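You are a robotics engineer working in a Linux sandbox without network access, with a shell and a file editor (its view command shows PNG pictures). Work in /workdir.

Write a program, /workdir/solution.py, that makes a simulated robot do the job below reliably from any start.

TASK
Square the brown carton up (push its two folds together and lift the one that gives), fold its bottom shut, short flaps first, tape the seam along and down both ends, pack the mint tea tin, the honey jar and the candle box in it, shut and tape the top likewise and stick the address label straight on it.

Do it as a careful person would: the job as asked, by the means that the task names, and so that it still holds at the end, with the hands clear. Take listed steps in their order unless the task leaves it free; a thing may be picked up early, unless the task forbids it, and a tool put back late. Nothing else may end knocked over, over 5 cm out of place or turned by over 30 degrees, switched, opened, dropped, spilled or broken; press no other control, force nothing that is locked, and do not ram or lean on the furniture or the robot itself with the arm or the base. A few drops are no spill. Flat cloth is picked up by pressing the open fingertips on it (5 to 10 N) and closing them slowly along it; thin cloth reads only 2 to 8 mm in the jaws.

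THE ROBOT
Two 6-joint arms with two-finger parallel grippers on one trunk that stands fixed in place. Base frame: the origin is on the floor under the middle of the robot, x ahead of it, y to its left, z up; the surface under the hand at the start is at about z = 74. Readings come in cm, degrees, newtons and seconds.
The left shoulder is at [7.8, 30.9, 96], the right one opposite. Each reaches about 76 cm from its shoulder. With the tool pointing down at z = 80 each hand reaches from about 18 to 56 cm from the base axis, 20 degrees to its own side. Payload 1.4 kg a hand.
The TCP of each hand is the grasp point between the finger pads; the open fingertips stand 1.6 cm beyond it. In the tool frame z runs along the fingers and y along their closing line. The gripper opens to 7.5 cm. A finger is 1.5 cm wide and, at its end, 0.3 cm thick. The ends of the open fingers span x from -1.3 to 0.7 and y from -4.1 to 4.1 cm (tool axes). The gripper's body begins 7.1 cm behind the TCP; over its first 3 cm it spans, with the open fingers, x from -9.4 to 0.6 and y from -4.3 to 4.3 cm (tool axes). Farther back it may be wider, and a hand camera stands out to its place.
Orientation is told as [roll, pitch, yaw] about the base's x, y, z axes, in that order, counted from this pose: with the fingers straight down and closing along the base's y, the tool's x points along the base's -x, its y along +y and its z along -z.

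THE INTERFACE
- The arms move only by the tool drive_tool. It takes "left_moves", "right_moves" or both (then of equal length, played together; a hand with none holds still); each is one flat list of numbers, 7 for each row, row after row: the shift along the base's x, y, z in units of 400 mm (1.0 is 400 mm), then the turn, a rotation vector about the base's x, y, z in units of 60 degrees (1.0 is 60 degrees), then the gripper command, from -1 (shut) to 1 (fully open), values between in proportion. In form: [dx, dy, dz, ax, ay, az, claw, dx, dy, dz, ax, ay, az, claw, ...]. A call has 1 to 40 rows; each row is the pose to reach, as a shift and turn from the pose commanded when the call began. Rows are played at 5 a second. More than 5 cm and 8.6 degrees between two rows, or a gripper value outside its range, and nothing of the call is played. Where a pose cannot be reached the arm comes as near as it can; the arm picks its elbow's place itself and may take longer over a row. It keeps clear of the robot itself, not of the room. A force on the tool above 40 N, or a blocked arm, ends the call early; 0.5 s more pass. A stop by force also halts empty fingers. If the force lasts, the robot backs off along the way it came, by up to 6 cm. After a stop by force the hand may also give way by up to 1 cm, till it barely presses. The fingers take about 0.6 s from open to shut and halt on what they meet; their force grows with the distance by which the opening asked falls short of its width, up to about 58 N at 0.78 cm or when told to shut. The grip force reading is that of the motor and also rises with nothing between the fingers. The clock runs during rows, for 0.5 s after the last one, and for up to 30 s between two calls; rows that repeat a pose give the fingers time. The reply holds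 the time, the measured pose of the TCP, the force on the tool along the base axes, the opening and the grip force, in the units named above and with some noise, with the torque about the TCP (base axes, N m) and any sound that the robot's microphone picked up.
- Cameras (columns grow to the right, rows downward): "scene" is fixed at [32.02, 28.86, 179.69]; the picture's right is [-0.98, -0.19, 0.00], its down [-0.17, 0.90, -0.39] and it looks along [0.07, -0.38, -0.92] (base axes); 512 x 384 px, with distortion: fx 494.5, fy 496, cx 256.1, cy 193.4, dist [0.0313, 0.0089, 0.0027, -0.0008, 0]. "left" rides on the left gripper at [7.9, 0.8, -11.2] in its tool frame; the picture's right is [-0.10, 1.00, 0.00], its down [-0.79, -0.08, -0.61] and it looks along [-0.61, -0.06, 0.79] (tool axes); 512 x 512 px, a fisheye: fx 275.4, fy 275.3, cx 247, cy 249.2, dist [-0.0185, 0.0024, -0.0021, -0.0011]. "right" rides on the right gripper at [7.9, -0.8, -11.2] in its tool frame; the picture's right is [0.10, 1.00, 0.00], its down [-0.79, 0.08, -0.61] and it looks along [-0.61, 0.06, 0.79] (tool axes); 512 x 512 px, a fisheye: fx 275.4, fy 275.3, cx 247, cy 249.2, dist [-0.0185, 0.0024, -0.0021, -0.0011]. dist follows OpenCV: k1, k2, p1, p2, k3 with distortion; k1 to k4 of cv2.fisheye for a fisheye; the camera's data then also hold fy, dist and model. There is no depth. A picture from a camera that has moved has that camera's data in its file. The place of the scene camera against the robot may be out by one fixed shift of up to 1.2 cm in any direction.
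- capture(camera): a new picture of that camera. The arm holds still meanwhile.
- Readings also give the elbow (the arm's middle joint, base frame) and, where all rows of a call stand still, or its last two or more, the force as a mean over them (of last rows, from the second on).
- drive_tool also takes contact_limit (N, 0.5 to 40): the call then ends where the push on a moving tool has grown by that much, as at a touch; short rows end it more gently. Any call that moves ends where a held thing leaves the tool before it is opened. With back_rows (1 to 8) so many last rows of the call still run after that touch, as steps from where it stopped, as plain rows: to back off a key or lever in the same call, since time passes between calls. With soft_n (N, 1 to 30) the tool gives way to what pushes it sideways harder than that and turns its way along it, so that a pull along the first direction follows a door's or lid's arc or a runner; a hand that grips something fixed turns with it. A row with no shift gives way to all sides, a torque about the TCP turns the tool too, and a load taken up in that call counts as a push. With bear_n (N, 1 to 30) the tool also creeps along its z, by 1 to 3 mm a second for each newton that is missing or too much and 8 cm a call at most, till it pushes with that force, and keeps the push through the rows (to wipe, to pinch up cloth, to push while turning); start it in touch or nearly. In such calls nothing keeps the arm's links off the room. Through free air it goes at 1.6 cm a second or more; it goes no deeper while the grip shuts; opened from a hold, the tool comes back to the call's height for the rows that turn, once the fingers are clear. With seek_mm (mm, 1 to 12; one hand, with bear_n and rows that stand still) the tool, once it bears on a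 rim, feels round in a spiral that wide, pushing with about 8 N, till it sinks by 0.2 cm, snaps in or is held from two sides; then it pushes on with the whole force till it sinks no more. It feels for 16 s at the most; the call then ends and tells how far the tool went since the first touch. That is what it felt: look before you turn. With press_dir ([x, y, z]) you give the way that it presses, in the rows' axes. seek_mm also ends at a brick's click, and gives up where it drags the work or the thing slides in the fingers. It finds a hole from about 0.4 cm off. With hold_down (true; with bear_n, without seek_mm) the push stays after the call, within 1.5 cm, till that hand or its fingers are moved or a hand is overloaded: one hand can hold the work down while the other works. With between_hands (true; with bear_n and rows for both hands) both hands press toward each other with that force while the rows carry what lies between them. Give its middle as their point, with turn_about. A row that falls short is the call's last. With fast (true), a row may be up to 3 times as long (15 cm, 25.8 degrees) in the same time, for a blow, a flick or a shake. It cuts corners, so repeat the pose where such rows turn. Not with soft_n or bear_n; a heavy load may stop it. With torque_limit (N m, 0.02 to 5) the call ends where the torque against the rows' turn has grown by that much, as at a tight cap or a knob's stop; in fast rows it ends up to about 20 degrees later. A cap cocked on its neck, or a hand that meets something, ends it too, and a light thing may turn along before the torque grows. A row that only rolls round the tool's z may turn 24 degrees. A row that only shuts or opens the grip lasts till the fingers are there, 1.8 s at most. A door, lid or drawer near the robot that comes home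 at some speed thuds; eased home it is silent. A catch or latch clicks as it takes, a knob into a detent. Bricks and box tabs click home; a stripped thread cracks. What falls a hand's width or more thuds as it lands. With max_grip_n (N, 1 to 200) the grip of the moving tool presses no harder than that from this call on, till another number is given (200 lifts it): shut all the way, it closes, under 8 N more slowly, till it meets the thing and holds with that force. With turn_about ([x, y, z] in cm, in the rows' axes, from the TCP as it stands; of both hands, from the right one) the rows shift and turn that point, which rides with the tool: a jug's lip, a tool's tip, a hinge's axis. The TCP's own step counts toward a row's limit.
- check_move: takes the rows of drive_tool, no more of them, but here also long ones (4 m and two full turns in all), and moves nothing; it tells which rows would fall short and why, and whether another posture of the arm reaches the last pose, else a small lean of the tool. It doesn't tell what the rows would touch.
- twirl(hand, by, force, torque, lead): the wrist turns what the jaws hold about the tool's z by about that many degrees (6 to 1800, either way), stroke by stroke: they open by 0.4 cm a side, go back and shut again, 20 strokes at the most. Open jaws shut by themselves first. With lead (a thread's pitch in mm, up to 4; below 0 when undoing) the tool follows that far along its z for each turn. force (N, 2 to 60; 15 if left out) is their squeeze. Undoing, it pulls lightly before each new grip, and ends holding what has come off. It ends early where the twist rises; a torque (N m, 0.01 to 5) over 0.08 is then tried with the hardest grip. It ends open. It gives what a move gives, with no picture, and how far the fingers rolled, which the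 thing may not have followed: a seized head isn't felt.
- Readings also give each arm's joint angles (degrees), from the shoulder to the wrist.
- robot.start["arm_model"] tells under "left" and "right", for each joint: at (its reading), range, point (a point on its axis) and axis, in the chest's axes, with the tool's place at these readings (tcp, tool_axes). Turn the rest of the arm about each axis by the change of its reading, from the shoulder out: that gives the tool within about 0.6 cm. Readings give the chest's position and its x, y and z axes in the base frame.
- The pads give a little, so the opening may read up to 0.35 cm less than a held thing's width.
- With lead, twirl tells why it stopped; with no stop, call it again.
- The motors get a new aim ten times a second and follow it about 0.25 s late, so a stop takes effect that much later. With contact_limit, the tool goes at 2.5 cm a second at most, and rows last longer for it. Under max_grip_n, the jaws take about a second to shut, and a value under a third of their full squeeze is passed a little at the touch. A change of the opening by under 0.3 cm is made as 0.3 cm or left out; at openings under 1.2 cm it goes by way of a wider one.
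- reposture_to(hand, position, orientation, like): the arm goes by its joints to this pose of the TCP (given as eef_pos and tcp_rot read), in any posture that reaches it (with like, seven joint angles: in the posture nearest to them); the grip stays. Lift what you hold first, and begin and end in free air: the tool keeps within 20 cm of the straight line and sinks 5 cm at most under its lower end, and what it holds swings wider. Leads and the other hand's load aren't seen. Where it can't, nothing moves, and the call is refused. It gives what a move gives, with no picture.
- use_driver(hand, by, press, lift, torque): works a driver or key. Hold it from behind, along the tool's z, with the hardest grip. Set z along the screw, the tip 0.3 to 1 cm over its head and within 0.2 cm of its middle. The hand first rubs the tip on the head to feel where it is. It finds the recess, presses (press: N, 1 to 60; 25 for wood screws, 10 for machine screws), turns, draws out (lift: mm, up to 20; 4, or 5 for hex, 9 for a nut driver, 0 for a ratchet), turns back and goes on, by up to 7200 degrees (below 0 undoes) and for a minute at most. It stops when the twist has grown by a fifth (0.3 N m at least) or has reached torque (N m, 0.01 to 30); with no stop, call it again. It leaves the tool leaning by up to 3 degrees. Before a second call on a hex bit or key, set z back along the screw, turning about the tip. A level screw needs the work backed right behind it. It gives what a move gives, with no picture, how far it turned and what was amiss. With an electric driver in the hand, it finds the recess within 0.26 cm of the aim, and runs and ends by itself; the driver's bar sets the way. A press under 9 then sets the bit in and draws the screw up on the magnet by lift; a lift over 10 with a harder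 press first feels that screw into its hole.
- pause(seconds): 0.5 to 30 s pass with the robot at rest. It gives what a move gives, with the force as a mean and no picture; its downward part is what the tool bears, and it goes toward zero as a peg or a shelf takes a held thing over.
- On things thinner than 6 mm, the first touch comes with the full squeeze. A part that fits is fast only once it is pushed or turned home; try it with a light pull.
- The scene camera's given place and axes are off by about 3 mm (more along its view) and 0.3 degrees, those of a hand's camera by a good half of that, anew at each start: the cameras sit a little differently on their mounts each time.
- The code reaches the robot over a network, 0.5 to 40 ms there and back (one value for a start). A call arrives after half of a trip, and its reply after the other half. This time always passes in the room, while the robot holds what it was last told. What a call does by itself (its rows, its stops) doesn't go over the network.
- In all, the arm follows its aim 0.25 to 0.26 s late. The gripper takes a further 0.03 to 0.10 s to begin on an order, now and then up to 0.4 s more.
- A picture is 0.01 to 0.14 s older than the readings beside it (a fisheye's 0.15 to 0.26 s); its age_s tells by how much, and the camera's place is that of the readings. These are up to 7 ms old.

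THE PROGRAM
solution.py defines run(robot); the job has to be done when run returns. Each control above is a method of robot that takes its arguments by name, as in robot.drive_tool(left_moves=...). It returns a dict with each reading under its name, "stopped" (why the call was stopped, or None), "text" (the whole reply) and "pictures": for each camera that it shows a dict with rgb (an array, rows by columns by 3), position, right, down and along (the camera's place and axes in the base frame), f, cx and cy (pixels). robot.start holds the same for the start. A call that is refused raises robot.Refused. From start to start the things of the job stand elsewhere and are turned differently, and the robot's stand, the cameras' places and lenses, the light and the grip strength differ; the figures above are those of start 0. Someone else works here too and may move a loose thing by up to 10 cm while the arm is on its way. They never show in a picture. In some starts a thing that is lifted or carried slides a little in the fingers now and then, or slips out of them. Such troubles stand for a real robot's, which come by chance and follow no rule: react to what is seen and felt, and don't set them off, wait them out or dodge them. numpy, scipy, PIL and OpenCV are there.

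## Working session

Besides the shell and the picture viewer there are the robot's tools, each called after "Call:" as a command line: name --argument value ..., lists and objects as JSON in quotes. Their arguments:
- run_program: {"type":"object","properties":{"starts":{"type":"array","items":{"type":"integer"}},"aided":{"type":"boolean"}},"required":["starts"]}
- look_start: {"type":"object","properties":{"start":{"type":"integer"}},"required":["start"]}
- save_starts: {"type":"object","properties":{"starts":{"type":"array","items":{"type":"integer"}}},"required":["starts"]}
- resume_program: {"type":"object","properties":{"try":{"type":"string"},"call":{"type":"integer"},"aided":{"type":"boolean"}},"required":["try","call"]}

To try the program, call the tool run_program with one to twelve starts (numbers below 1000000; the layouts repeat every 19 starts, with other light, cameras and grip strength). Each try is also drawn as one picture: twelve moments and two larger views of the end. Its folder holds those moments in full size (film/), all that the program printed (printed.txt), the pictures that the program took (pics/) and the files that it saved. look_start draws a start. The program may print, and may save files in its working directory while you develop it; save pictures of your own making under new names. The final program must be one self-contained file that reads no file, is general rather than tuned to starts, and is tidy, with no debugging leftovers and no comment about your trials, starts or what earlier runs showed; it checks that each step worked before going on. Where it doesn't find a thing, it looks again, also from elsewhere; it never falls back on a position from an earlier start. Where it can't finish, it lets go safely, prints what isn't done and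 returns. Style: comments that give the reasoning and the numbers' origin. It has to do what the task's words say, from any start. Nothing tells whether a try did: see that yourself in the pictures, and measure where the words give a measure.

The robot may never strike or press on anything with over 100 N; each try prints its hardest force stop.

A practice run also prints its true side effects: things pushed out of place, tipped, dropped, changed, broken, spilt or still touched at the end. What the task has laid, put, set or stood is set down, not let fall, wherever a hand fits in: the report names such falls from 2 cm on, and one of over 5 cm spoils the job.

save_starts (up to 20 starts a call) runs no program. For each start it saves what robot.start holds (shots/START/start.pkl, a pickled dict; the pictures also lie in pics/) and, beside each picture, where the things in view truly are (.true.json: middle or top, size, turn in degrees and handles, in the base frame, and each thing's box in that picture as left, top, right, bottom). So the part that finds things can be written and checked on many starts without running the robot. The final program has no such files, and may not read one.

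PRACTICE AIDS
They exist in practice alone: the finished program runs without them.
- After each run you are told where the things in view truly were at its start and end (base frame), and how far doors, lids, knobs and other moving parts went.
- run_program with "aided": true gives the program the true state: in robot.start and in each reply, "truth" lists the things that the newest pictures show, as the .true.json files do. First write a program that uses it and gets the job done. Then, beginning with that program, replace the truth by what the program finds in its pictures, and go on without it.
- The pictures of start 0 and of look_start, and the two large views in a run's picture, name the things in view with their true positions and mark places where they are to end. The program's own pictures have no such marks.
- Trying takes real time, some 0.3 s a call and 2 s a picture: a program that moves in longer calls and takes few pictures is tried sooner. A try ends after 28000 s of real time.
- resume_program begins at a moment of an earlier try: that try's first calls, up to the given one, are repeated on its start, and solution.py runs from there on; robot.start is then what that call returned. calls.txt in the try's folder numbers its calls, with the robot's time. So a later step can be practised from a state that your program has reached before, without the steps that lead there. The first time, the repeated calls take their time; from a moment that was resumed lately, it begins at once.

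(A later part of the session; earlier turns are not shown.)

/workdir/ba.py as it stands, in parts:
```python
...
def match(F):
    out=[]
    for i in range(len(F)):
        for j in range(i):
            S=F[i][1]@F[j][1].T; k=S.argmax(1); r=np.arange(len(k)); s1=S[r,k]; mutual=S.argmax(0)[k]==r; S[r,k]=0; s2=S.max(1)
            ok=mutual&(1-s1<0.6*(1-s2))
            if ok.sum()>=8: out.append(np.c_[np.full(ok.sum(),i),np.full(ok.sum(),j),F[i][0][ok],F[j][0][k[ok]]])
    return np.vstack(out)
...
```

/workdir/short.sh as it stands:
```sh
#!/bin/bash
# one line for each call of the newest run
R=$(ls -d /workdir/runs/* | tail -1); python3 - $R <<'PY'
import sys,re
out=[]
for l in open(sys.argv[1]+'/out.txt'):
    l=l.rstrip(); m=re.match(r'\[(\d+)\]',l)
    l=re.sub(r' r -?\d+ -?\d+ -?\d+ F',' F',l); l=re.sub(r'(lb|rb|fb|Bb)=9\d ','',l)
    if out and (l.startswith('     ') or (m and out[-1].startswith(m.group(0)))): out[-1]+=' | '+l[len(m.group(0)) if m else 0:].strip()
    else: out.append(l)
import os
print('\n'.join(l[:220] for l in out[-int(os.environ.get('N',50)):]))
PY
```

```bash
cd /workdir && sed -i 's/^import os$/import os/' short.sh; f(){ python3 - $1 <<'PY'
import sys,re
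out=[]
for l in open(sys.argv[1]+'/out.txt'):
    l=l.rstrip(); m=re.match(r'\[(\d+)\]',l)
    l=re.sub(r' r -?\d+ -?\d+ -?\d+ F',' F',l); l=re.sub(r'(lb|rb|fb|Bb)=9\d ','',l) if int(sys.argv[1][5:8])>35 else l
    if out and (l.startswith('     ') or (m and out[-1].startswith(m.group(0)))): out[-1]+=' | '+l[len(m.group(0)) if m else 0:].strip()
    else: out.append(l)
print('\n'.join(l[:210] for l in out))
PY
}; f runs/033_start18; f runs/034_start18; echo; f runs/047_start18; echo; f runs/075_start18
```

```text
  turn left [[0.16, -0.62, -0.77], [-0.11, -0.33, -0.94]] [-0.2   0.74 -0.64] margin 33 clear 0.6
  turn right [[-0.26, 0.59, -0.77], [0.11, 0.33, -0.94]] [ 0.17 -0.75 -0.64] margin 9 clear 0.6
[78] via0 r 40.7 -19.9 95.5 e -0.0 -0.0 -0.1 F -6 -0 -2
[79] via0 l 34.3 -6.0 95.5 e -0.5 0.8 -0.4 F 3 -3 1
[80]  l 34.8 -6.9 92.6 e -0.5 0.7 -1.1 F 0 0 3 | r 40.3 -19.0 92.6 e -0.0 -0.1 -0.1 F -0 -2 4 | lb=104 rb=92 th=87 [30.4, -16.0, 86.4] -64.0 90
[81]  l 34.5 -6.4 89.7 e -0.4 0.8 -1.0 F -1 -1 3 | r 40.6 -19.3 89.9 e -0.2 0.0 -0.1 F 5 1 2 | lb=138 rb=124 th=87 [30.4, -16.0, 86.4] -64.0 90
[82]  l 34.0 -5.0 87.8 e -0.1 0.4 -0.5 F -3 2 0 | r 40.9 -21.0 87.8 e -0.3 -0.0 -0.2 F 4 1 1 | lb=160 rb=156 th=87 [30.4, -16.0, 86.4] -64.0 90
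[84]  l 34.5 -6.3 95.0 e 0.1 0.0 -0.1 F -2 0 -3 | r 40.6 -19.7 95.0 e 0.0 0.0 -0.0 F -5 1 -1 | rb=96 lb=99 th=87 [30.4, -15.9, 86.4] -65.0 90 | rb=96 lb=99 th=87 [30.4, -15.9, 86.4] -65.0 90
MARK short call 85
Traceback (most recent call last):
  File "solution.py", line 6, in run
    try: exp.run(robot) | ~~~~~~~^^^^^^^
  File "/workdir/src/exp.py", line 11, in run
    C, ex, ey = true_carton(b); Rc = np.column_stack([ex, ey, Z]); lift_off(b) | ~~~~~~~~^^^
  File "/workdir/src/dev.py", line 73, in lift_off
    b.play({h: b.through(h, [(b.arm[h].goal[0] + Z * d - b.arm[h].goal[1][:, 2] * 2, b.arm[h].goal[1])]) for h in HANDS}) | ~~~~~~~~~^^^^^^^^^^^^^^^^^^^^^^^^^^^^^^^^^^^^^^^^^^^^^^^^^^^^^^^^^^^^^^^^^^^^^^^^^^^^^
  File "/workdir/src/bot.py", line 112, in through
    return s.rows(h, out, g, F) | ~~~~~~^^^^^^^^^^^^^^
  File "/workdir/src/bot.py", line 106, in rows
    if m < 0: raise Unreachable(f'{h} cannot reach {p} {to_rpy(R)} q={q}') | ^^^^^^^^^^^^^^^^^^^^^^^^^^^^^^^^^^^^^^^^^^^^^^^^^^^^^^^^^^^^
bot.Unreachable: right cannot reach [ 41.11 -20.84 101.58] [  7.22 -39.45 102.41] q=[   5.8    23.36   69.71   91.28   54.99 -102.54]
  turn left [[-0.1, -0.86, -0.5], [-0.26, -0.72, -0.64]] [-0.55  0.47 -0.69] margin 19 clear 2.0
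  turn right [[0.46, 0.2, -0.87], [0.46, 0.2, -0.87]] [-0.28  0.96  0.08] margin 12 clear 2.4
[86] via1 r 27.3 -17.3 97.2 e -1.0 -0.4 -0.9 F 2 -1 2
[87] via2 l 46.8 -7.0 96.4 e -0.4 0.4 -1.0 F 1 -0 1
[88]  l 45.0 -7.9 97.2 e -0.1 -0.2 -0.0 F 7 -3 0 | r 29.0 -16.5 97.9 e -0.1 -0.1 -0.1 F -1 -3 -2 | lb=99 rb=96 th=87 [30.5, -15.9, 86.5] -65.0 90
[89]  l 44.1 -8.4 97.3 e 0.1 0.1 -0.2 F 10 -2 1 | r 30.0 -16.0 97.9 e -0.2 -0.4 -0.3 F -4 -5 -2 | fb=8 Bb=6 lb=99 rb=96 th=87 [30.5, -15.9, 86.4] -64.0 90
[90]  l 43.1 -8.9 97.2 e 0.8 0.5 -0.1 F 13 -2 3 | r 31.0 -15.6 97.7 e -0.6 -0.5 -0.2 F -7 -8 1 | fb=15 Bb=9 lb=99 rb=96 Bt=2 th=87 [30.5, -15.8, 86.4] -64.0 90
[91]  l 42.0 -9.4 96.5 e 2.0 0.7 -0.2 F -3 8 1 | r 32.1 -15.0 97.2 e -0.9 -0.5 -0.5 F -7 -7 2 | fb=28 Bb=10 lb=99 rb=96 Bt=2 th=87 [30.6, -15.8, 86.4] -64.0 90
[92]  l 40.5 -10.2 94.5 e 3.6 0.9 -0.7 F -2 7 1 | r 33.9 -14.2 95.2 e -1.4 -0.6 -0.7 F -4 -4 7 | fb=67 Bb=6 lb=99 rb=96 Bt=-2 ft=5 th=87 [29.9, -16.1, 86.4] -64.0 90
[93]  l 39.9 -10.5 92.5 e 4.1 1.4 -0.1 F 2 7 7 | r 34.5 -14.0 93.0 e -1.5 -0.6 -0.3 F -6 -5 12 | fb=90 lb=99 rb=95 ft=7 th=87 [29.8, -16.2, 86.4] -64.0 90
MARK held call 95
[96]  l 42.4 -9.2 96.8 e -0.1 -0.1 0.1 F 9 -4 1 | r 31.7 -15.2 97.4 e 0.1 0.1 0.1 F 1 0 -3 | fb=53 lb=99 rb=95 ft=2 th=87 [26.6, -18.2, 86.4] -60.0 90 | fb=53 lb=99 rb=95 ft=2 th=87 [26.6, -18.2, 86.4] -60.0 90
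MARK long call 97

29.54478978171224 [1.18]
25.650504593118896 [1.11]
16.89441784274908 [2.09]
30.673033341701398 [2.97]
[150]  r 22.8 8.3 104.5 e -0.0 0.1 -0.3 F -0 0 -0 gap 2.2
   !! None ['the left forearm leant on something, up to 16 N'] | roller [-14.17  -0.11   3.73] want (-14.3, 3.8, 36, 0, 0)
[151]  r 23.9 7.0 104.5 e -0.4 0.2 -0.1 F -6 10 -4 gap 2.2 | l 40.7 -9.7 92.1 e -0.3 0.2 -0.3 F -2 0 13
   !! None ['heard: rip'] | roller [-12.62  -0.33   4.04] want (-12.6, 3.8, 36, 5.5, 0) | th=88 [34.4, -18.5, 86.4] -50.0 90
[152]  r 23.9 7.0 103.0 e -0.4 0.0 0.1 F -6 4 1 gap 2.2 | roller [-12.64  -0.25   2.64] want (-12.6, 2.3, 36, 5.5, -0.7)
[153]  r 23.9 7.0 101.8 e -0.4 0.1 0.1 F -5 4 1 gap 2.2
   !! None ['heard: rip'] | roller [-12.71  -0.15   1.4 ] want (-12.6, 1.1, 36, 5.5, -0.7)
[154]  r 23.9 7.0 100.6 e -0.4 0.2 0.1 F -6 5 1 gap 2.2 | roller [-12.76  -0.08   0.19] want (-12.6, -0.1, 36, 5.5, -0.7) | th=88 [34.4, -18.5, 86.4] -50.0 90
[156]  r 25.2 5.4 102.5 e -0.2 0.2 0.3 F -3 7 -5 gap 2.2 | roller [-12.7    0.17   0.38] want (-12.6, 0, 44, 4, 0)
[157]  r 26.3 4.0 103.6 e -0.1 0.2 0.3 F -3 7 -4 gap 2.2
   !! None ['heard: snap'] | roller [-12.53   0.22   0.49] want (-12.6, 0, 50, 4, 0)
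[158]  r 27.5 2.6 104.6 e -0.0 0.2 0.5 F -4 8 -3 gap 2.2 | roller [-12.53   0.34   0.59] want (-12.6, 0, 56, 4, 0)
[159]  r 26.1 4.4 105.8 e -0.1 0.2 0.1 F 2 -1 -8 gap 2.2 | l 40.7 -9.7 92.1 e -0.2 0.1 -0.2 F -4 3 14 | roller [-15.57   0.17   1.1 ] want (-15.5, 1, 58, 0, 0)
[160]  r 28.8 1.1 118.2 e -0.1 0.1 -0.0 F -1 2 -7 gap 2.2 | roller [-17.08   0.1   11.97] want (-17, 12, 75, 0, 0) | th=88 [34.3, -18.5, 86.4] -50.0 90
MARK cut call 160
[161]  l 40.7 -9.7 94.1 e -0.1 -0.2 -0.1 F -1 -0 -3
[162]  l 45.3 -5.8 94.1 e 0.3 0.2 -0.3 F -10 2 -2
[163] via1 r 39.0 -56.2 92.0 e -0.3 -0.0 -0.1 F -0 0 -3 gap 2.17
[164] via0 l 29.8 -0.9 97.1 e -0.4 0.2 -0.2 F 3 -3 1
[166]  r 39.0 -56.2 76.5 e 0.5 0.3 0.5 F 1 0 1 gap 2.17
[167]  r 39.0 -56.2 76.5 e 0.3 0.2 -0.1 F -1 0 2
[168]  r 39.0 -56.2 90.0 e 0.6 -0.2 0.3 F 0 1 -1
[169] via0 r 44.0 -34.1 91.4 e -0.4 -0.0 -0.4 F 0 -1 1
MARK taped call 171

[305] via1 r 39.8 -54.3 86.5 e -0.2 0.0 -0.1 F -3 5 0
[306] via1 r 39.3 -55.6 85.5 e -0.0 -0.1 0.1 F -2 4 0
[307]  r 39.3 -55.6 76.5 e -0.3 0.1 -0.1 F -0 0 2
[308]  r 39.3 -55.6 76.5 e -0.2 -0.2 -0.2 F -1 -1 2 gap 2.17
[309]  r 39.3 -55.6 90.5 e 0.2 -0.5 0.1 F 1 -1 -6 gap 2.17
{'name': 'red tape gun', 'centre': [42.1, -50.9, 90.6], 'size': [30.7, 12.5, 5.8], 'yaw': 45.0, 'tilt': 1, 'foot_top_z': [87.4, 93.7], 'handles': [[36.7, -58.8, 90.7]]} [ 39.3  -55.64  76.5 ]
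  hold [ 0.21 -0.54 -0.82] 60.82873716741805 9.805854797363281
[310] via1 l 35.0 -6.1 91.8 e -1.1 0.7 -1.1 F 3 -4 -1
[311]  l 35.0 -6.1 89.3 e -0.5 0.7 -1.0 F 0 1 7 | lt=89 ft=64 Bt=63 rt=95 th=88 [44.8, -10.1, 79.0] -69.0 90
[312]  l 35.0 -6.1 86.8 e -0.5 0.7 -0.9 F -1 1 10 | lt=90 ft=86 Bt=85 rt=95 th=88 [44.8, -10.1, 79.0] -69.0 90
[313]  l 35.0 -6.1 85.3 e -0.5 0.7 0.1 F -1 3 18 | lt=90 ft=90 Bt=90 rt=95 th=88 [44.8, -10.1, 79.0] -69.0 90
[314]  l 35.0 -6.1 85.3 e -0.5 0.7 0.1 F -2 3 18 | lt=90 ft=90 Bt=90 rt=95 th=88 [44.8, -10.1, 79.0] -69.0 90
[315] via0 r 48.9 -40.6 93.2 e -0.1 -0.1 -0.4 F 3 -3 -7 gap 2.17
[316]  r 48.9 -40.6 93.2 e -0.1 -0.0 -0.3 F 4 -5 -5 gap 2.17
MARK ready call 316
[317]  r 47.7 -37.3 93.2 e -0.4 0.1 -0.1 F 4 -10 -6 gap 2.17
   !! None ['heard: rip'] | roller [12.25 -0.44 -0.06] want (12.5, 0, 125, -6, 0) | lt=90 ft=90 Bt=90 rt=95 th=88 [44.8, -10.1, 79.0] -69.0 90
[318]  r 47.2 -36.1 98.8 e -0.1 0.1 0.0 F 3 -7 -7 gap 2.17
   !! None ['heard: snap, rip, rip'] | roller [12.22 -0.18  4.63] want (12.5, 4.5, 120, -6, 0)
[319]  r 44.0 -27.7 104.1 e 0.1 -0.1 -0.2 F 1 -1 4 gap 2.17
   !! None ['heard: rip'] | roller [ 9.73 -0.15  6.12] want (9.5, 6.3, 100, 0, -5)
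[320]  r 41.3 -20.7 104.1 e -0.3 0.1 -0.3 F 4 -1 2 gap 2.17
   !! None ['heard: rip, rip'] | roller [ 1.75 -0.55  6.06] want (2, 6.3, 100, -0.7, -5) | lt=90 ft=90 Bt=90 rt=95 th=88 [44.8, -10.1, 79.0] -69.0 90
[321]  l 34.0 -3.4 89.4 e 0.2 -0.0 -0.0 F 4 -4 0
[322] via0 l 22.0 36.0 98.0 e 0.3 0.1 -0.2 F 3 0 2 | rt=95 Bt=90 ft=90 lt=90 th=88 [44.8, -10.1, 79.0] -69.0 90
[323]  r 32.1 3.2 104.0 e -0.6 1.0 -1.3 F 1 -4 -5 gap 2.17
   !! None ['heard: rip, rip, rip, rip, rip'] | roller [-11.85  -0.51   4.78] want (-10, 6.3, 60, -0.7, -5) | lt=90 ft=90 Bt=90 rt=95 th=88 [44.8, -10.1, 79.0] -69.0 90
MARK top call 324
[325]  r 28.2 13.5 100.7 e -0.2 0.5 0.0 F 2 -6 -6 gap 2.17 | roller [-15.38   0.05   6.7 ] want (-14.5, 7, 38, -0.7, 0) | lt=90 ft=90 Bt=90 rt=95 th=88 [44.8, -10.1, 79.0] -69.0 90
[327]  r 28.2 13.5 97.5 e -0.1 -0.1 -0.2 F -1 0 -2 gap 2.17 | roller [-14.41  -0.2    3.73] want (-14.5, 3.8, 38, 0, 0) | lt=90 ft=90 Bt=90 rt=95 th=88 [44.8, -10.1, 79.0] -69.0 90
[329]  r 28.7 12.1 97.2 e 0.0 -0.4 -0.4 F -2 7 -5 gap 2.17 | roller [-11.81  -0.4    3.82] want (-13, 3.5, 38, 1, 0) | lt=90 ft=90 Bt=90 rt=95 th=88 [44.8, -10.1, 79.0] -69.0 90
[330]  r 28.9 11.4 97.2 e -0.0 -0.5 -0.3 F -2 7 -5 gap 2.17 | roller [-11.05  -0.43   3.9 ] want (-12.3, 3.5, 38, 1, 0) | lt=90 ft=90 Bt=90 rt=95 th=88 [44.8, -10.1, 79.0] -69.0 90
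[331]  r 29.2 10.8 97.2 e -0.2 -0.3 -0.2 F -3 7 -4 gap 2.17 | roller [-10.8   -0.38   3.84] want (-11.6, 3.5, 38, 1, 0) | lt=90 ft=90 Bt=90 rt=95 th=88 [44.9, -10.1, 79.0] -69.0 90
[332]  r 29.5 10.0 94.2 e -0.3 -0.2 0.4 F -3 2 -0 gap 2.17 | roller [-10.53  -0.38   1.15] want (-10.8, 0.5, 38, 2, 0) | lt=90 ft=90 Bt=90 rt=95 th=88 [44.9, -10.3, 79.0] -69.0 90
MARK wall call 333
[334]  r 30.1 8.5 95.6 e -0.1 -0.4 0.1 F -1 7 -5 gap 2.17 | roller [-9.91 -0.44  1.04] want (-10.8, 0.5, 44, 2, 0) | lt=90 ft=90 Bt=90 rt=95 th=88 [45.2, -11.2, 79.0] -69.0 90
[335]  r 30.7 6.9 96.7 e -0.1 -0.4 -0.0 F -1 8 -4 gap 2.17 | roller [-9.73 -0.35  0.96] want (-10.8, 0.5, 50, 2, 0) | lt=90 ft=90 Bt=90 rt=95 th=88 [45.5, -11.5, 79.0] -69.0 90
[336]  r 31.3 5.2 97.7 e -0.1 -0.2 0.1 F -1 7 -4 gap 2.17
   !! None ['heard: snap'] | roller [-9.93 -0.32  0.99] want (-10.8, 0.5, 56, 2, 0) | lt=90 ft=90 Bt=90 rt=95 th=88 [45.5, -11.6, 79.0] -69.0 90
[337]  r 28.8 11.7 98.2 e -0.1 0.1 0.0 F 2 -7 -4 gap 2.17 | roller [-16.23  -0.1    1.99] want (-16, 2, 50, 0, 0)
MARK end call 339
```

```bash
cd /workdir && cat > lg.sh <<'EOF'
#!/bin/bash
# lg.sh RUNDIR: compact old-style log
python3 - $1 <<'PY'
import sys,re
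out=[]
for l in open(sys.argv[1]+'/out.txt'):
    l=l.rstrip(); m=re.match(r'\[(\d+)\]',l)
    l=re.sub(r' r -?\d+ -?\d+ -?\d+ F',' F',l); l=re.sub(r"(lb|rb|fb|Bb|lt|rt|ft|Bt)=-?\d ",'',l); l=re.sub(r"(rw|Bw)=\d+ |\('red.*",'',l)
    if out and (l.startswith('     ') or (m and out[-1].startswith(m.group(0)))): out[-1]+=' | '+l[len(m.group(0)) if m else 0:].strip()
    else: out.append(l)
print('\n'.join(l[:200] for l in out))
PY
EOF
chmod +x lg.sh; for i in 12 13 14 15 16 17 21 22 23; do d=$(ls -d runs/0$(printf %02d $i)_*|head -1); echo "$d $(head -c 12 $d/out.txt | head -1) .. $(tail -2 $d/out.txt | cut -c1-150 | tr '\n' ' ')"; done; ./lg.sh runs/024_start18
```

```text
runs/012_start18 [30]  l 36.0 ..      Bb=0 rb=1 Bt=-0 rt=0 lt=1 Bw=151 rw=29 lw=29 ('bro', [38.7, 0.0, 78.3], -74.0, 22) ('red', [40.6, -50.0, 76.9], 0.0, 0)      Bb=0 rb=1 Bt=-0 lt=1 Bw=151 rw=29 lw=29 ('bro', [38.7, 0.0, 78.3], -74.0, 22) ('red', [40.6, -50.0, 76.9], 0.0, 0) 
runs/013_start18 [1]  r 35.1  .. [-0.08  1.29  0.04 -0.32  2.46  0.72] [-0.34, 0.06, -0.05] MARK lift call 20 
runs/014_start18 [21]  r 39.0 ..     ~~~~~^^^^^^^^^^^^^^^^^^^^^^^^^^^^^^^^^^^^^^^^^^^^^^^^^^^^^^^^ TypeError: Bot.jgo() missing 2 required positional arguments: 'p' and 'R' 
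runs/015_start18 [21]  r 39.0 ..     raise Stopped(s.last['stopped'] or 'out of reach') bot.Stopped: out of reach 
runs/016_start18 [26]  l 34.3 .. [37]  r 39.7 -12.3 108.4 e 0.1 0.2 0.4 r -0 -2 -0 F -0 2 -7 gap 2.17      lb=0 fb=0 Bb=0 lt=0 ft=0 Bt=0 lw=2 Bw=178 ('bro', [40.7, -8.1, 74.2], -85.0, 0) ('red', [40.4, -14.8, 103.2], -58.0, 89) 
runs/017_start18 [34] (12, 80 .. [46] (12, 80, 0) r 39.7 -12.3 102.4 e -0.0 -0.0 0.1 r 1 0 -0 F 2 -1 -9 gap 2.17      lb=0 fb=0 Bb=0 lt=0 ft=0 lw=2 Bw=178 ('bro', [40.7, -8.1, 74.2], -85.0, 0) ('red', [39.4, -15.0, 97.1], -64.0, 88) 
runs/021_start18 [30] 72 r 41 .. [48] 72 r 41.9 -27.5 88.4 e 0.1 -0.2 -0.1 r -0 0 0 F 2 -2 -2      rb=-0 lb=0 Bb=0 fb=0 lt=1 Bt=0 lw=74 rw=74 Bw=106 ('bro', [42.1, -11.2, 74.2], -78.0, 0) 
runs/022_start18 [30] 72 r 41 ..     raise Stopped(s.last['stopped'] or 'out of reach') bot.Stopped: stopped in row 24 (left hand): the force on the tool passed its limit at 68 N (the readings are from after the stop); the commanded pose  
runs/023_start18 [30] 72 r 41 ..      rb=-0 lb=0 fb=0 Bb=0 lt=1 rt=-0 lw=58 rw=58 Bw=122 ('bro', [42.0, -11.0, 74.2], -80.0, 0) ('red', [40.6, -50.0, 76.9], 0.0, 0)      rb=-0 lb=0 fb=0 Bb=0 lt=1 rt=-0 lw=58 rw=58 Bw=122 ('bro', [42.0, -11.0, 74.2], -80.0, 0) ('red', [40.6, -50.0, 76.9], 0.0, 0) 
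[30]  r 41.9 -27.5 88.4 e 0.0 -0.1 -0.0 F -6 -0 -1
[31]  l 39.7 -11.8 95.4 e 0.4 0.0 -0.1 F -6 8 -3 | th=135 [42.5, -16.9, 84.2] -83.0 63
[33]  l 37.9 0.9 75.1 e -0.3 0.1 0.1 F 0 1 4 | r 41.2 -22.3 89.1 e 0.0 -0.1 -0.1 F 5 -1 1 | th=94 [42.0, -11.2, 74.2] -80.0 0
[34]  r 41.7 -26.3 90.1 e 0.1 0.1 -0.4 F -4 1 -1 | th=92 [42.0, -11.2, 74.2] -80.0 0
[35]  l 37.5 3.8 81.1 e -0.1 0.0 -0.1 F 4 -1 -3 | th=92 [42.0, -11.2, 74.2] -80.0 0
MARK sq call 36
[37]  l 38.4 3.6 82.5 e -0.2 0.2 -0.2 F 1 -0 4 | r 43.7 -26.3 82.5 e -0.2 -0.1 -0.2 F 0 -0 2 | th=92 [42.0, -11.2, 74.2] -80.0 0
[38]  l 38.8 1.1 82.5 e 0.1 -0.0 0.1 F -2 3 2 | r 43.2 -23.9 82.5 e -0.2 -0.1 -0.0 F 3 -2 -2 | th=90 [42.0, -11.2, 74.2] -80.0 0
[39]  l 38.8 1.1 82.5 e 0.1 -0.1 0.1 F -4 6 3 | r 43.2 -23.9 82.5 e -0.2 0.1 -0.1 F 3 -5 -3 | th=90 [42.0, -11.2, 74.2] -80.0 0
MARK clamp call 39
[40]  l 38.8 1.1 90.5 e 0.5 -1.1 1.8 F -0 0 -2 | r 43.2 -23.9 90.5 e -0.4 0.7 0.0 F -0 1 -2 | th=83 [40.2, -5.9, 74.2] -76.0 0
[41]  l 39.2 1.2 90.9 e 0.6 -1.1 1.2 F -5 2 -0 | r 43.6 -23.8 90.9 e -0.4 1.2 0.7 F -6 1 -0 | th=84 [40.1, -5.3, 74.2] -76.0 0
[42]  l 39.5 1.2 91.1 e 0.5 -0.9 0.7 F -5 2 -0 | r 43.9 -23.7 91.1 e -0.1 1.2 0.4 F -6 1 0 | th=84 [40.1, -5.3, 74.2] -76.0 0 | th=84 [40.1, -5.3, 74.2] -76.0 0
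```

```bash
cd /workdir && for i in 18 19 21 22 23; do d=$(ls -d runs/0$(printf %02d $i)_*|head -1); echo $d; ./lg.sh $d | head -22; done
```

```text
runs/018_start18
brown carton {'centre': [41.9, -11.0, 74.3], 'size': [22.0, 9.6, 0.4], 'yaw': -82.0, 'tilt': 1, 'foot_top_z': [74.1, 74.6]}
left wall {'centre': [40.4, 0.2, 82.1], 'axis': [-0.99, -0.14, 0.01], 'pivot': [40.5, 0.1, 89.6], 'now': 91.0}
right wall {'centre': [43.5, -22.0, 82.0], 'axis': [-0.99, -0.14, 0.01], 'pivot': [43.5, -21.9, 74.4], 'now': 91.0}
right bottom flap {'centre': [35.4, -23.1, 82.0], 'handles': [[32.4, -23.6, 79.6]], 'axis': [-0.01, -0.01, -1.0], 'pivot': [39.2, -22.6, 82.0], 'now': -0.0}
left bottom flap {'centre': [32.3, -1.0, 82.2], 'handles': [[29.4, -1.4, 84.6]], 'axis': [0.01, 0.01, 1.0], 'pivot': [36.1, -0.5, 82.1], 'now': -0.0}
left top flap {'centre': [48.6, 1.2, 82.0], 'handles': [[51.6, 1.5, 82.0]], 'axis': [-0.01, -0.01, -1.0], 'pivot': [44.8, 0.8, 82.1], 'now': 2.1}
back wall {'centre': [42.0, -10.8, 89.7], 'axis': [-0.99, -0.14, 0.01], 'pivot': [43.6, -21.7, 89.4], 'now': 89.0}
back bottom flap {'centre': [33.5, -12.0, 89.8], 'handles': [[31.0, -16.0, 89.8]], 'axis': [0.14, -0.99, -0.01], 'pivot': [37.3, -11.5, 89.8], 'now': -0.0}
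right top flap {'centre': [51.7, -20.9, 81.9], 'handles': [[54.6, -20.5, 81.8]], 'axis': [0.01, 0.01, 1.0], 'pivot': [47.9, -21.4, 81.9], 'now': -0.0}
front bottom flap {'centre': [33.4, -12.2, 74.4], 'handles': [[29.9, -9.1, 74.5]], 'axis': [-0.14, 0.99, 0.01], 'pivot': [37.2, -11.7, 74.4], 'now': 0.1}
back top flap {'centre': [50.6, -9.6, 89.6], 'handles': [[53.5, -9.2, 89.6]], 'axis': [-0.14, 0.99, 0.01], 'pivot': [46.8, -10.2, 89.7], 'now': 0.0}
[31]  r 43.2 -22.3 89.2 e -0.6 -1.9 -0.8 F -6 -4 1 | lw=91 ('bro', [42.4, -10.9, 74.8], -82.0, 3)
[32] 90 r 43.2 -22.3 89.2 e -0.5 -1.9 -1.1 F -6 -2 2 | lw=92 ('bro', [42.4, -10.9, 74.7], -82.0, 2)
[34]  l 36.0 22.0 98.0 e 0.1 0.1 -0.1 F -0 0 -2 | lw=54 ('bro', [36.4, -0.2, 79.3], -80.0, 21)
MARK notch call 34
[35] 108 r 42.5 -17.6 88.9 e 0.3 -0.9 -0.8 F 6 -3 0 | lw=66 ('bro', [35.4, 0.8, 79.7], -80.0, 22)
[36] 90 r 43.1 -21.9 89.2 e 0.2 -0.6 -1.2 F -6 2 0 | lw=54 ('bro', [35.8, 1.0, 79.3], -78.0, 16)
[37]  r 43.6 -25.4 92.8 e -0.0 -0.5 -0.3 F -6 1 -1 | lw=33 ('bro', [35.3, -0.3, 77.5], -80.0, 17)
Traceback (most recent call last):
  File "solution.py", line 6, in run
    try: exp.run(robot) | ~~~~~~~^^^^^^^
  File "/workdir/src/exp.py", line 29, in run
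runs/019_start18
[30]  r 43.4 -24.1 89.3 e -0.2 -1.2 -0.7 F -6 -0 0 | lw=86 ('bro', [42.6, -10.8, 75.0], -79.0, 4)
[31] 85 r 43.3 -23.4 89.4 e -0.2 -1.6 -1.4 F 5 -6 -0 | lw=88 ('bro', [42.4, -10.9, 74.7], -80.0, 2)
[34]  l 37.9 1.3 75.3 e 0.2 -0.3 0.2 F 6 -3 -2 | lw=88 ('bro', [42.4, -10.5, 74.7], -80.0, 2)
[35]  l 37.8 2.0 75.8 e -0.1 0.1 -0.3 F 4 -2 -4 | lw=84 ('bro', [42.1, -9.5, 74.7], -78.0, 2)
[36]  l 37.7 2.5 77.3 e -0.6 0.5 -0.5 F 5 -2 -3 | lw=82 ('bro', [41.4, -8.4, 75.2], -79.0, 5)
[37]  l 37.6 3.5 81.3 e -0.6 0.6 -0.6 F 0 1 -4 | lw=84 ('bro', [41.0, -7.1, 77.3], -80.0, 12)
[38]  l 37.2 6.5 93.3 e 0.1 0.5 -0.3 F -0 0 -3 | lw=77 ('bro', [38.2, -3.0, 85.6], -94.0, 45)
[39]  l 36.0 22.0 98.0 e 0.3 0.2 -0.1 F 0 0 -1
MARK notch call 39
[40] 90 r 43.2 -22.2 89.6 e 0.1 -0.7 -0.8 F 6 -3 0 | lw=56 ('bro', [38.5, -0.7, 78.6], -87.0, 20)
[41] 108 r 42.6 -18.0 89.3 e 0.2 -0.7 -0.7 F 5 -2 1 | lw=73 ('bro', [38.4, -0.3, 78.6], -89.0, 20)
[42] 90 r 43.2 -22.2 89.6 e 0.1 -0.6 -1.2 F -6 1 -1 | lw=53 ('bro', [38.8, 0.0, 78.7], -90.0, 22)
[43]  r 43.7 -25.7 93.2 e 0.5 -0.4 -0.3 F -6 2 -0 | lw=30 ('bro', [37.9, -1.9, 79.3], -95.0, 28)
Traceback (most recent call last):
  File "solution.py", line 6, in run
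    try: exp.run(robot) | ~~~~~~~^^^^^^^
  File "/workdir/src/exp.py", line 27, in run
    b.play({'right': b.through('right', [notch(th, 5), notch(th)])}); arc(th, 90.1) | ~~~~~~~~~^^^^^^^^^^^^^^^^^^^^^^^^^^^^^^^^^^^^
  File "/workdir/src/bot.py", line 111, in through
    return s.rows(h, out, g, F) | ~~~~~~^^^^^^^^^^^^^^
  File "/workdir/src/bot.py", line 105, in rows
    if m < 0: raise Unreachable(f'{h} cannot reach {p} {to_rpy(R)} q={q}') | ^^^^^^^^^^^^^^^^^^^^^^^^^^^^^^^^^^^^^^^^^^^^^^^^^^^^^^^^^^^^
runs/021_start18
[30] 72 r 41.9 -27.5 88.4 e -0.1 -0.1 0.1 F -5 -1 -0 | lw=73 ('bro', [42.1, -11.0, 74.4], -81.0, 1)
[31] 15.0 l 38.1 -0.2 81.1 e 0.0 0.2 -0.4 F 1 2 -4 | lw=85 ('bro', [41.8, -11.1, 76.9], -82.0, 13)
[32] 30 l 38.4 -2.4 86.5 e 0.0 0.1 -0.5 F 0 1 -4 | lw=100 ('bro', [41.9, -12.3, 79.6], -81.0, 28)
[33] 0 l 38.0 0.6 75.3 e -0.3 0.2 0.1 F -1 1 5 | lw=70 ('bro', [41.9, -10.7, 74.4], -80.0, 1)
[34] 35 r 43.0 -35.2 82.6 e -0.2 -0.0 -0.0 F 0 0 2 | lw=40 ('bro', [41.9, -10.7, 74.2], -80.0, 0)
[35] 72 r 41.9 -27.5 88.4 e 0.1 -0.4 0.3 F 2 -3 0 | lw=71 ('bro', [42.2, -10.8, 74.2], -79.0, 0)
[36] 21.0 l 38.2 -0.9 83.3 e 0.1 0.1 -0.3 F 0 2 -3 | lw=91 ('bro', [42.3, -11.4, 77.9], -80.0, 20)
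[37] 42 l 38.8 -5.1 90.2 e 0.1 0.1 -0.2 F -6 6 -1 | lw=113 ('bro', [42.5, -13.4, 81.5], -80.0, 42)
[38] 0 l 38.0 0.6 75.3 e -0.3 0.2 0.1 F -1 1 5 | lw=72 ('bro', [42.1, -10.8, 74.2], -79.0, 0)
[39] 35 r 43.0 -35.2 82.6 e -0.2 -0.1 -0.1 F 0 2 2 | lw=51 ('bro', [42.1, -10.8, 74.2], -79.0, 0)
[40] 72 r 41.9 -27.5 88.4 e 0.1 -0.2 0.2 F 0 -2 -1 | lw=72 ('bro', [42.2, -10.8, 74.2], -79.0, 0)
[41] 27.0 l 38.3 -1.8 85.4 e 0.1 -0.0 -0.3 F 1 1 -3 | lw=99 ('bro', [42.5, -12.0, 79.0], -79.0, 26)
[42] 54 l 39.3 -8.5 93.4 e 0.3 -0.1 -0.0 F -6 6 -1 | lw=127 ('bro', [42.7, -15.2, 83.2], -80.0, 55)
[46] 0 l 38.0 0.6 75.3 e 0.1 -0.0 0.1 F -0 1 2 | lw=74 ('bro', [42.1, -11.2, 74.2], -79.0, 0)
[47] 35 r 43.0 -35.2 82.6 e -0.1 0.0 -0.2 F -1 1 1 | lw=66 ('bro', [42.1, -11.2, 74.2], -79.0, 0)
[48] 72 r 41.9 -27.5 88.4 e 0.1 -0.2 -0.1 F 2 -2 -2 | lw=74 ('bro', [42.1, -11.2, 74.2], -78.0, 0)
runs/022_start18
[30] 72 r 41.9 -27.5 88.4 e -0.1 -0.0 0.1 F -4 -1 0 | lw=73 ('bro', [42.1, -10.9, 74.4], -81.0, 1)
[31] 54 l 39.3 -8.5 93.4 e 0.1 0.1 -0.1 F -5 6 -2 | lw=126 ('bro', [42.2, -15.4, 83.2], -82.0, 53)
[32] 0 l 38.0 0.6 75.3 e -0.1 -0.0 0.1 F -1 0 4 | lw=74 ('bro', [41.8, -11.4, 74.2], -80.0, 0)
[33] 50 r 42.6 -32.5 85.6 e -0.1 -0.1 -0.2 F 0 1 2 | lw=64 ('bro', [41.8, -11.4, 74.2], -80.0, 0)
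[34] 72 r 41.9 -27.5 88.4 e -0.0 -0.1 -0.0 F 0 -1 -2 | lw=73 ('bro', [41.9, -11.1, 74.2], -80.0, 0)
[35] 54 l 39.3 -8.5 93.4 e 0.3 -0.2 -0.1 F -6 6 -2 | lw=127 ('bro', [42.4, -15.6, 83.0], -82.0, 53)
[37] 0 l 38.0 0.6 75.3 e -0.1 -0.1 0.1 F -0 1 4 | lw=80 ('bro', [41.8, -12.0, 74.2], -81.0, 0)
[38] 50 r 42.6 -32.5 85.6 e -0.2 0.0 -0.1 F -0 2 1 | lw=80 ('bro', [41.8, -12.0, 74.2], -81.0, 0)
[39] 72 r 41.9 -27.5 88.4 e -0.0 0.0 -0.1 F 1 0 -2 | lw=80 ('bro', [41.8, -12.0, 74.2], -81.0, 0)
[40] 66 l 39.8 -12.5 95.7 e 0.2 -1.0 0.3 F -8 6 -3 | lw=78 ('bro', [42.1, -12.7, 74.2], -83.0, 0)
[41] 0 l 38.0 0.6 75.3 e -0.2 -1.6 1.1 F -1 1 2
   !! stopped in row 24 (left hand): the force on the tool passed its limit at 68 N (the readings are from after the stop); the commanded pose is now the measured one ['stops so far: 1, the hardest at
Traceback (most recent call last):
  File "solution.py", line 6, in run
    try: exp.run(robot) | ~~~~~~~^^^^^^^
  File "/workdir/src/exp.py", line 18, in run
    roll(m, 0, 0.5); arc(72, 50)
    ~~~~^^^^^^^^^^^
  File "/workdir/src/exp.py", line 13, in roll
    def roll(a, c, F=1.5): b.play({'left': b.through('left', [tip(piv + rot(ey, t) @ (t0 - piv), R) for t in np.linspace(a, c, 2 + int(abs(a - c) / 3))], step=1.5, F=ex * F)}, tag=c); b.angles() | ~~~
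  File "/workdir/src/bot.py", line 100, in play
    raise Stopped(s.last['stopped'] or 'out of reach')
runs/023_start18
[30] 72 r 41.9 -27.5 88.4 e -0.1 -0.1 0.0 F -5 -1 -0 | lw=73 ('bro', [42.1, -11.0, 74.4], -81.0, 1)
[31] 36 l 38.6 -3.7 88.4 e 0.1 0.1 -0.6 F -3 5 -2 | lw=107 ('bro', [42.1, -12.9, 80.5], -81.0, 34)
[32] 0 l 38.0 0.6 75.3 e -0.2 0.2 0.1 F -0 1 4 | lw=71 ('bro', [42.0, -10.8, 74.2], -80.0, 0)
[33] 35 r 43.0 -35.2 82.6 e -0.1 -0.1 -0.1 F 0 0 1 | lw=44 ('bro', [42.0, -10.7, 74.2], -81.0, 0)
[34] 72 r 41.9 -27.5 88.4 e -0.1 -0.4 0.2 F 1 -2 -2 | lw=71 ('bro', [42.0, -10.8, 74.2], -80.0, 0)
[35] 36 l 38.6 -3.7 88.4 e 0.0 0.0 -0.4 F -3 4 -2 | lw=107 ('bro', [42.3, -12.9, 80.4], -80.0, 35)
[37] 0 l 38.0 0.6 75.3 e -0.3 0.2 0.1 F -1 1 4 | lw=72 ('bro', [41.9, -10.8, 74.2], -80.0, 0)
[38] 35 r 43.0 -35.2 82.6 e -0.1 0.1 -0.2 F 0 0 3 | lw=54 ('bro', [41.9, -10.8, 74.2], -80.0, 0)
[39] 72 r 41.9 -27.5 88.4 e 0.1 -0.2 0.0 F 1 -1 -3 | lw=72 ('bro', [42.0, -10.9, 74.2], -80.0, 0)
[40] 36 l 38.6 -3.7 88.4 e 0.3 -0.0 -0.3 F -4 3 -1 | lw=108 ('bro', [42.5, -13.0, 80.5], -80.0, 35)
[42] 0 l 38.0 0.6 75.3 e -0.2 0.2 0.1 F 0 0 4 | lw=72 ('bro', [42.1, -10.9, 74.2], -80.0, 0)
[43] 35 r 43.0 -35.2 82.6 e -0.1 0.0 -0.0 F 1 0 1 | lw=57 ('bro', [42.1, -10.9, 74.2], -80.0, 0)
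[44] 72 r 41.9 -27.5 88.4 e 0.1 -0.3 -0.1 F 0 -2 -3 | lw=72 ('bro', [42.2, -10.9, 74.2], -80.0, 0)
[45] 36 l 38.6 -3.7 88.4 e 0.1 0.1 -0.5 F -2 3 -1 | lw=107 ('bro', [42.4, -13.0, 80.3], -80.0, 34)
[47] 0 l 38.0 0.6 75.3 e -0.3 0.2 0.1 F -1 1 5 | lw=72 ('bro', [41.9, -10.9, 74.2], -80.0, 0)
[48] 35 r 43.0 -35.2 82.6 e -0.1 -0.0 -0.2 F -0 0 2 | lw=57 ('bro', [41.9, -10.9, 74.2], -80.0, 0)
[49] 72 r 41.9 -27.5 88.4 e 0.0 -0.1 0.0 F -0 -1 -2 | lw=72 ('bro', [42.1, -10.8, 74.2], -79.0, 0)
[50] 36 l 38.6 -3.7 88.4 e 0.2 -0.0 -0.1 F -5 4 -1 | lw=109 ('bro', [42.4, -13.0, 80.6], -80.0, 35)
[52] 0 l 38.0 0.6 75.3 e -0.0 0.0 0.3 F 0 0 2 | lw=73 ('bro', [42.0, -11.1, 74.2], -80.0, 0)
[53] 35 r 43.0 -35.2 82.6 e -0.1 -0.0 -0.1 F 0 1 3 | lw=58 ('bro', [42.0, -11.0, 74.2], -80.0, 0) | lw=58 ('bro', [42.0, -11.0, 74.2], -80.0, 0)
```

```bash
cd /workdir && grep -l "^\[2[0-9]\]" runs/0[01]*/out.txt | tr '\n' ' '; for i in 7 8 9 10; do d=$(ls -d runs/0$(printf %02d $i)_*|head -1); echo $d $(wc -c < $d/solution.py); ./lg.sh $d | head -18; done; cat runs/024_start18/calls.txt | sed -n 12,32p | cut -c1-260
```

```text
runs/004_start18/out.txt runs/004_start37/out.txt runs/006_start18/out.txt runs/009_start18/out.txt runs/010_start18/out.txt runs/014_start18/out.txt runs/015_start18/out.txt runs/016_start18/out.txt runs/007_start18 358
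[1]  l 39.4 4.1 89.6 e -0.4 -0.2 -0.1 F -7 2 -1 | r 42.7 -35.8 87.5 e -0.0 -0.2 -0.3 F 0 0 2
[2]  l 39.4 4.1 76.6 e -0.6 -0.3 -0.2 F 0 -1 1 | r 42.7 -35.8 76.5 e -0.2 -0.1 -0.2 F 0 0 2
[3]  l 39.4 4.1 75.9 e -0.4 -0.5 -0.1 F -0 1 2 | r 42.7 -35.8 75.8 e -0.1 -0.1 -0.1 F 1 -1 3
[4]  l 39.4 4.1 75.3 e -0.3 -0.6 0.3 F -0 -0 5 | r 42.7 -35.8 75.2 e 0.0 -0.2 0.3 F -0 -1 6
MARK down call 5
[6]  l 39.4 3.2 75.4 e -0.5 0.1 0.2 F -6 4 2 | r 42.6 -34.5 75.5 e 0.2 -0.6 0.2 F 4 -3 -1 | lw=2 ('bro', [40.7, -8.1, 74.2], -85.0, 0)
[7]  l 39.5 2.5 75.4 e -0.4 0.5 0.2 F -4 5 3 | r 42.5 -33.5 75.5 e 0.4 -0.9 0.2 F 4 -5 0 | lw=2 ('bro', [40.7, -8.0, 74.2], -85.0, 0)
[8]  l 39.5 1.8 75.4 e -0.5 1.2 0.2 F -6 8 3 | r 42.4 -32.5 75.5 e 0.5 -1.8 0.2 F 3 -7 -0 | lw=2 ('bro', [40.7, -8.0, 74.2], -85.0, 0)
[9]  l 39.6 1.1 75.4 e -0.6 2.0 0.3 F -6 8 3 | r 42.3 -31.5 75.5 e 0.6 -2.5 0.2 F 4 -8 1 | lw=2 ('bro', [40.7, -7.8, 74.2], -85.0, 0) | lw=2 ('bro', [40.7, -7.8, 74.2], -85.0, 0)
MARK push call 12
[13]  l 39.5 1.9 75.4 e -0.5 1.3 0.4 F 5 -2 2 | r 42.4 -32.1 76.4 e 0.4 -2.0 -0.4 F -1 -3 -2 | lw=2 ('bro', [40.7, -7.8, 74.2], -85.0, 0)
[14]  l 39.5 1.9 75.4 e -0.5 1.3 0.4 F 4 -2 0 | r 42.4 -32.1 77.6 e 0.4 -2.0 -0.4 F 0 -4 -3 | lw=2 ('bro', [40.7, -7.8, 74.6], -85.0, 2)
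[15]  l 39.5 1.9 75.4 e -0.5 1.3 0.3 F 5 -2 3 | r 42.4 -31.6 79.9 e 0.5 -2.2 -0.3 F -0 -6 -3 | lw=2 ('bro', [40.7, -7.7, 75.3], -85.0, 6)
[16]  l 39.5 1.9 75.4 e -0.5 1.4 0.4 F 4 -0 0 | r 42.3 -30.8 82.0 e 0.8 -2.6 -0.2 F 0 -6 -2 | lw=2 ('bro', [40.9, -7.6, 75.9], -84.0, 9)
[17]  l 39.5 1.9 75.4 e -0.4 1.6 0.4 F 4 -1 2 | r 42.1 -28.8 84.7 e 1.1 -3.6 -0.1 F 0 -9 -2 | lw=2 ('bro', [41.0, -7.2, 76.8], -84.0, 14) | lw=2 ('bro', [41.0, -7.2, 76.8], -84.0, 14)
MARK up call 20
runs/008_start18 358
[6] 2 l 39.4 3.2 75.5 e -0.5 0.0 0.1 F -5 6 4 | 2 r 42.6 -34.8 75.8 e -0.1 0.4 0.0 F 5 -3 -1 | lw=2 ('bro', [40.7, -7.8, 74.2], -85.0, 0)
[7] 5 l 39.4 3.2 75.5 e -0.5 -0.1 0.1 F -6 10 4 | 5 r 42.6 -34.8 76.1 e -0.1 0.5 -0.2 F 1 -6 -2 | lw=2 ('bro', [40.7, -7.8, 74.2], -85.0, 0)
[8] 8 l 39.4 3.2 75.5 e -0.4 -0.2 0.2 F -4 11 4 | 8 r 42.6 -34.8 76.5 e -0.1 0.6 -0.1 F 1 -7 -2 | lw=2 ('bro', [40.8, -7.8, 74.3], -85.0, 1)
[9] 11 l 39.4 3.2 75.5 e -0.4 -0.3 0.2 F -6 15 4 | 11 r 42.6 -34.8 76.9 e -0.2 0.7 0.1 F 1 -10 -4 | lw=2 ('bro', [40.7, -7.8, 74.5], -85.0, 2)
[10] 14 l 39.4 3.2 75.5 e -0.4 -0.4 0.2 F -6 17 4 | 14 r 42.6 -34.8 77.0 e -0.2 0.9 0.1 F 2 -11 -2 | lw=2 ('bro', [40.7, -7.8, 74.6], -86.0, 2)
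[11] 17 l 39.4 3.2 75.5 e -0.4 -0.5 0.2 F -7 20 4 | 17 r 42.6 -34.8 77.0 e -0.2 0.9 0.2 F 3 -14 -3 | lw=2 ('bro', [40.7, -7.8, 74.6], -86.0, 2)
[12] 20 l 39.4 3.2 75.5 e -0.4 -0.5 0.3 F -6 21 4 | 20 r 42.6 -34.8 77.0 e -0.2 1.1 0.4 F 5 -17 -2 | lw=2 ('bro', [40.7, -7.8, 74.6], -86.0, 2)
[13] 24 l 39.4 3.2 75.5 e -0.3 -0.7 0.3 F -6 26 4 | 24 r 42.6 -34.8 77.0 e -0.3 1.2 0.5 F 4 -20 -2 | lw=2 ('bro', [40.7, -7.8, 74.7], -86.0, 2)
[14] 28 l 39.4 3.2 75.5 e -0.3 -0.8 0.3 F -2 28 3 | 28 r 42.6 -34.8 77.0 e -0.3 1.4 0.6 F 5 -23 -1 | lw=2 ('bro', [40.7, -7.8, 74.7], -86.0, 3) | lw=2 ('bro', [40.7, -7.8, 74.7], -86.0, 3)
MARK push call 17
runs/009_start18 358
[6]  r 42.9 -38.0 78.6 e 0.3 0.4 0.1 F 5 -1 -2
[7]  l 39.7 -0.1 75.7 e -0.3 0.7 -0.0 F -6 5 2 | lw=2 ('bro', [41.0, -10.4, 74.2], -86.0, 0)
[8]  l 37.6 0.9 75.6 e 0.4 0.5 -0.0 F 4 -0 0 | r 43.0 -39.5 76.0 e -0.1 -0.1 -0.0 F 0 1 2 | lw=2 ('bro', [41.0, -10.5, 74.2], -86.0, 0)
[9]  l 37.6 0.6 75.2 e 0.0 0.1 0.2 F -6 5 5 | r 40.9 -38.1 75.9 e -0.1 -0.2 -0.0 F 4 -2 -3 | lw=2 ('bro', [41.0, -10.7, 74.2], -85.0, 0)
MARK down call 11
[12] 2 l 37.7 0.4 75.3 e -0.0 0.2 0.1 F -5 6 6 | 2 r 40.9 -37.8 75.9 e -0.4 0.4 -0.1 F 4 -2 -2 | lw=2 ('bro', [41.0, -10.8, 74.2], -85.0, 0)
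[13] 5 l 37.7 0.4 75.3 e 0.0 0.2 0.1 F -5 9 6 | 5 r 40.9 -37.8 75.9 e -0.5 0.5 -0.2 F 4 -4 -1 | lw=2 ('bro', [41.0, -10.8, 74.2], -85.0, 0)
[14] 8 l 37.7 0.4 75.3 e 0.1 0.1 0.2 F -4 11 5 | 8 r 40.9 -37.8 75.9 e -0.6 0.6 -0.1 F 4 -7 -3 | lw=2 ('bro', [41.0, -10.8, 74.2], -85.0, 0)
[15] 11 l 37.7 0.4 75.3 e 0.1 -0.0 0.3 F -3 12 5 | 11 r 40.9 -37.8 75.9 e -0.7 0.8 -0.2 F 4 -10 -1 | lw=2 ('bro', [41.0, -10.8, 74.2], -85.0, 0)
[16] 14 l 37.7 0.4 75.3 e 0.1 -0.1 0.3 F -4 16 5 | 14 r 40.9 -37.8 76.2 e -0.8 0.9 -0.1 F 1 -12 -3 | lw=2 ('bro', [40.9, -10.8, 74.3], -85.0, 1)
[17] 17 l 37.7 0.4 75.3 e 0.1 -0.2 0.3 F -5 17 4 | 17 r 40.9 -37.8 76.5 e -0.8 1.0 -0.0 F 1 -14 -4 | lw=2 ('bro', [40.9, -10.8, 74.4], -85.0, 1)
[18] 20 l 37.7 0.4 75.3 e 0.1 -0.2 0.3 F -6 21 5 | 20 r 40.9 -37.8 76.8 e -0.8 1.1 0.1 F 0 -16 -2 | lw=2 ('bro', [40.9, -10.8, 74.5], -86.0, 2)
[19] 24 l 37.7 0.4 75.3 e 0.2 -0.4 0.4 F -5 26 4 | 24 r 40.9 -37.8 77.2 e -0.9 1.2 0.3 F 2 -22 0 | lw=9 ('bro', [40.9, -10.9, 74.2], -86.0, 0)
[20] 28 l 37.7 0.4 75.3 e 0.4 -0.6 0.5 F -2 25 2 | 28 r 40.9 -37.8 77.6 e -1.0 1.4 0.6 F 1 -21 2 | lw=12 ('bro', [41.1, -11.0, 74.2], -86.0, 0) | lw=12 ('bro', [41.1, -11.0, 74.2], -86.0, 0)
MARK push call 23
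runs/010_start18 358
[24] 20 l 38.0 0.6 75.3 e 0.1 -0.4 0.3 F -7 14 5 | 20 r 41.6 -36.8 79.0 e -0.8 0.1 0.2 F -4 -10 2 | lw=16 ('bro', [41.4, -11.0, 74.2], -85.0, 0)
[25] 30 l 38.0 0.6 75.3 e 0.1 -0.2 0.2 F -5 9 4 | 30 r 41.5 -35.7 81.4 e -0.0 -0.7 0.2 F 2 -10 0 | lw=17 ('bro', [41.6, -10.9, 74.8], -83.0, 3)
[26] 45 l 38.0 0.6 75.3 e 0.1 -0.1 0.1 F -3 5 4 | 45 r 41.4 -33.4 84.5 e 0.5 -0.8 0.3 F 1 -7 0 | lw=39 ('bro', [41.9, -10.9, 74.2], -82.0, 0)
[27] 60 l 38.0 0.6 75.3 e 0.1 -0.1 0.1 F -5 4 4 | 60 r 41.1 -30.3 86.9 e 0.2 -1.1 0.8 F 0 -6 2 | lw=55 ('bro', [41.9, -10.9, 74.2], -82.0, 0)
[28] 75 l 38.0 0.6 75.3 e 0.0 -0.0 0.1 F -4 2 4 | 75 r 40.9 -26.7 88.4 e -0.0 -0.3 0.4 F 1 -2 1 | lw=75 ('bro', [42.0, -11.0, 74.3], -82.0, 0)
[29] 90 l 38.0 0.6 75.3 e 0.1 0.0 0.1 F -4 3 3 | 90 r 40.6 -22.8 88.9 e -0.2 -0.3 0.2 F -1 -5 -2 | lw=91 ('bro', [41.9, -11.0, 74.3], -82.0, 1)
MARK sq90 call 29
[33] 80 l 38.0 0.6 75.3 e 0.1 0.1 0.1 F -2 3 4 | 80 r 40.8 -25.4 88.7 e -0.2 -0.2 0.0 F 0 -0 2 | lw=82 ('bro', [41.8, -11.0, 74.3], -83.0, 1)
[34] 65 l 38.0 0.6 75.3 e 0.1 0.1 0.1 F -2 2 4 | 65 r 41.1 -29.1 87.5 e 0.1 -0.1 -0.0 F 0 0 2 | lw=67 ('bro', [41.8, -11.0, 74.3], -83.0, 0)
[35] 50 l 38.0 0.6 75.3 e 0.1 0.1 0.1 F -3 2 4 | 50 r 41.3 -32.4 85.4 e 0.0 -0.1 -0.1 F -0 -0 3 | lw=52 ('bro', [41.7, -11.0, 74.2], -83.0, 0) | lw=52 ('bro', [41.7, -11.0, 74.2], -83.0, 0)
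12 15.1 s drive_tool
13 16.0 s drive_tool
14 16.9 s drive_tool
15 17.8 s drive_tool
16 18.7 s drive_tool
17 19.7 s drive_tool
18 20.7 s drive_tool
19 21.6 s drive_tool
20 22.5 s drive_tool
21 22.6 s capture
22 22.6 s capture
23 22.6 s capture
24 24.2 s drive_tool
25 25.3 s drive_tool
26 26.7 s drive_tool
27 28.0 s drive_tool
28 29.3 s drive_tool
29 30.6 s drive_tool
30 32.6 s drive_tool
31 37.9 s drive_tool
32 48.5 s pause
```

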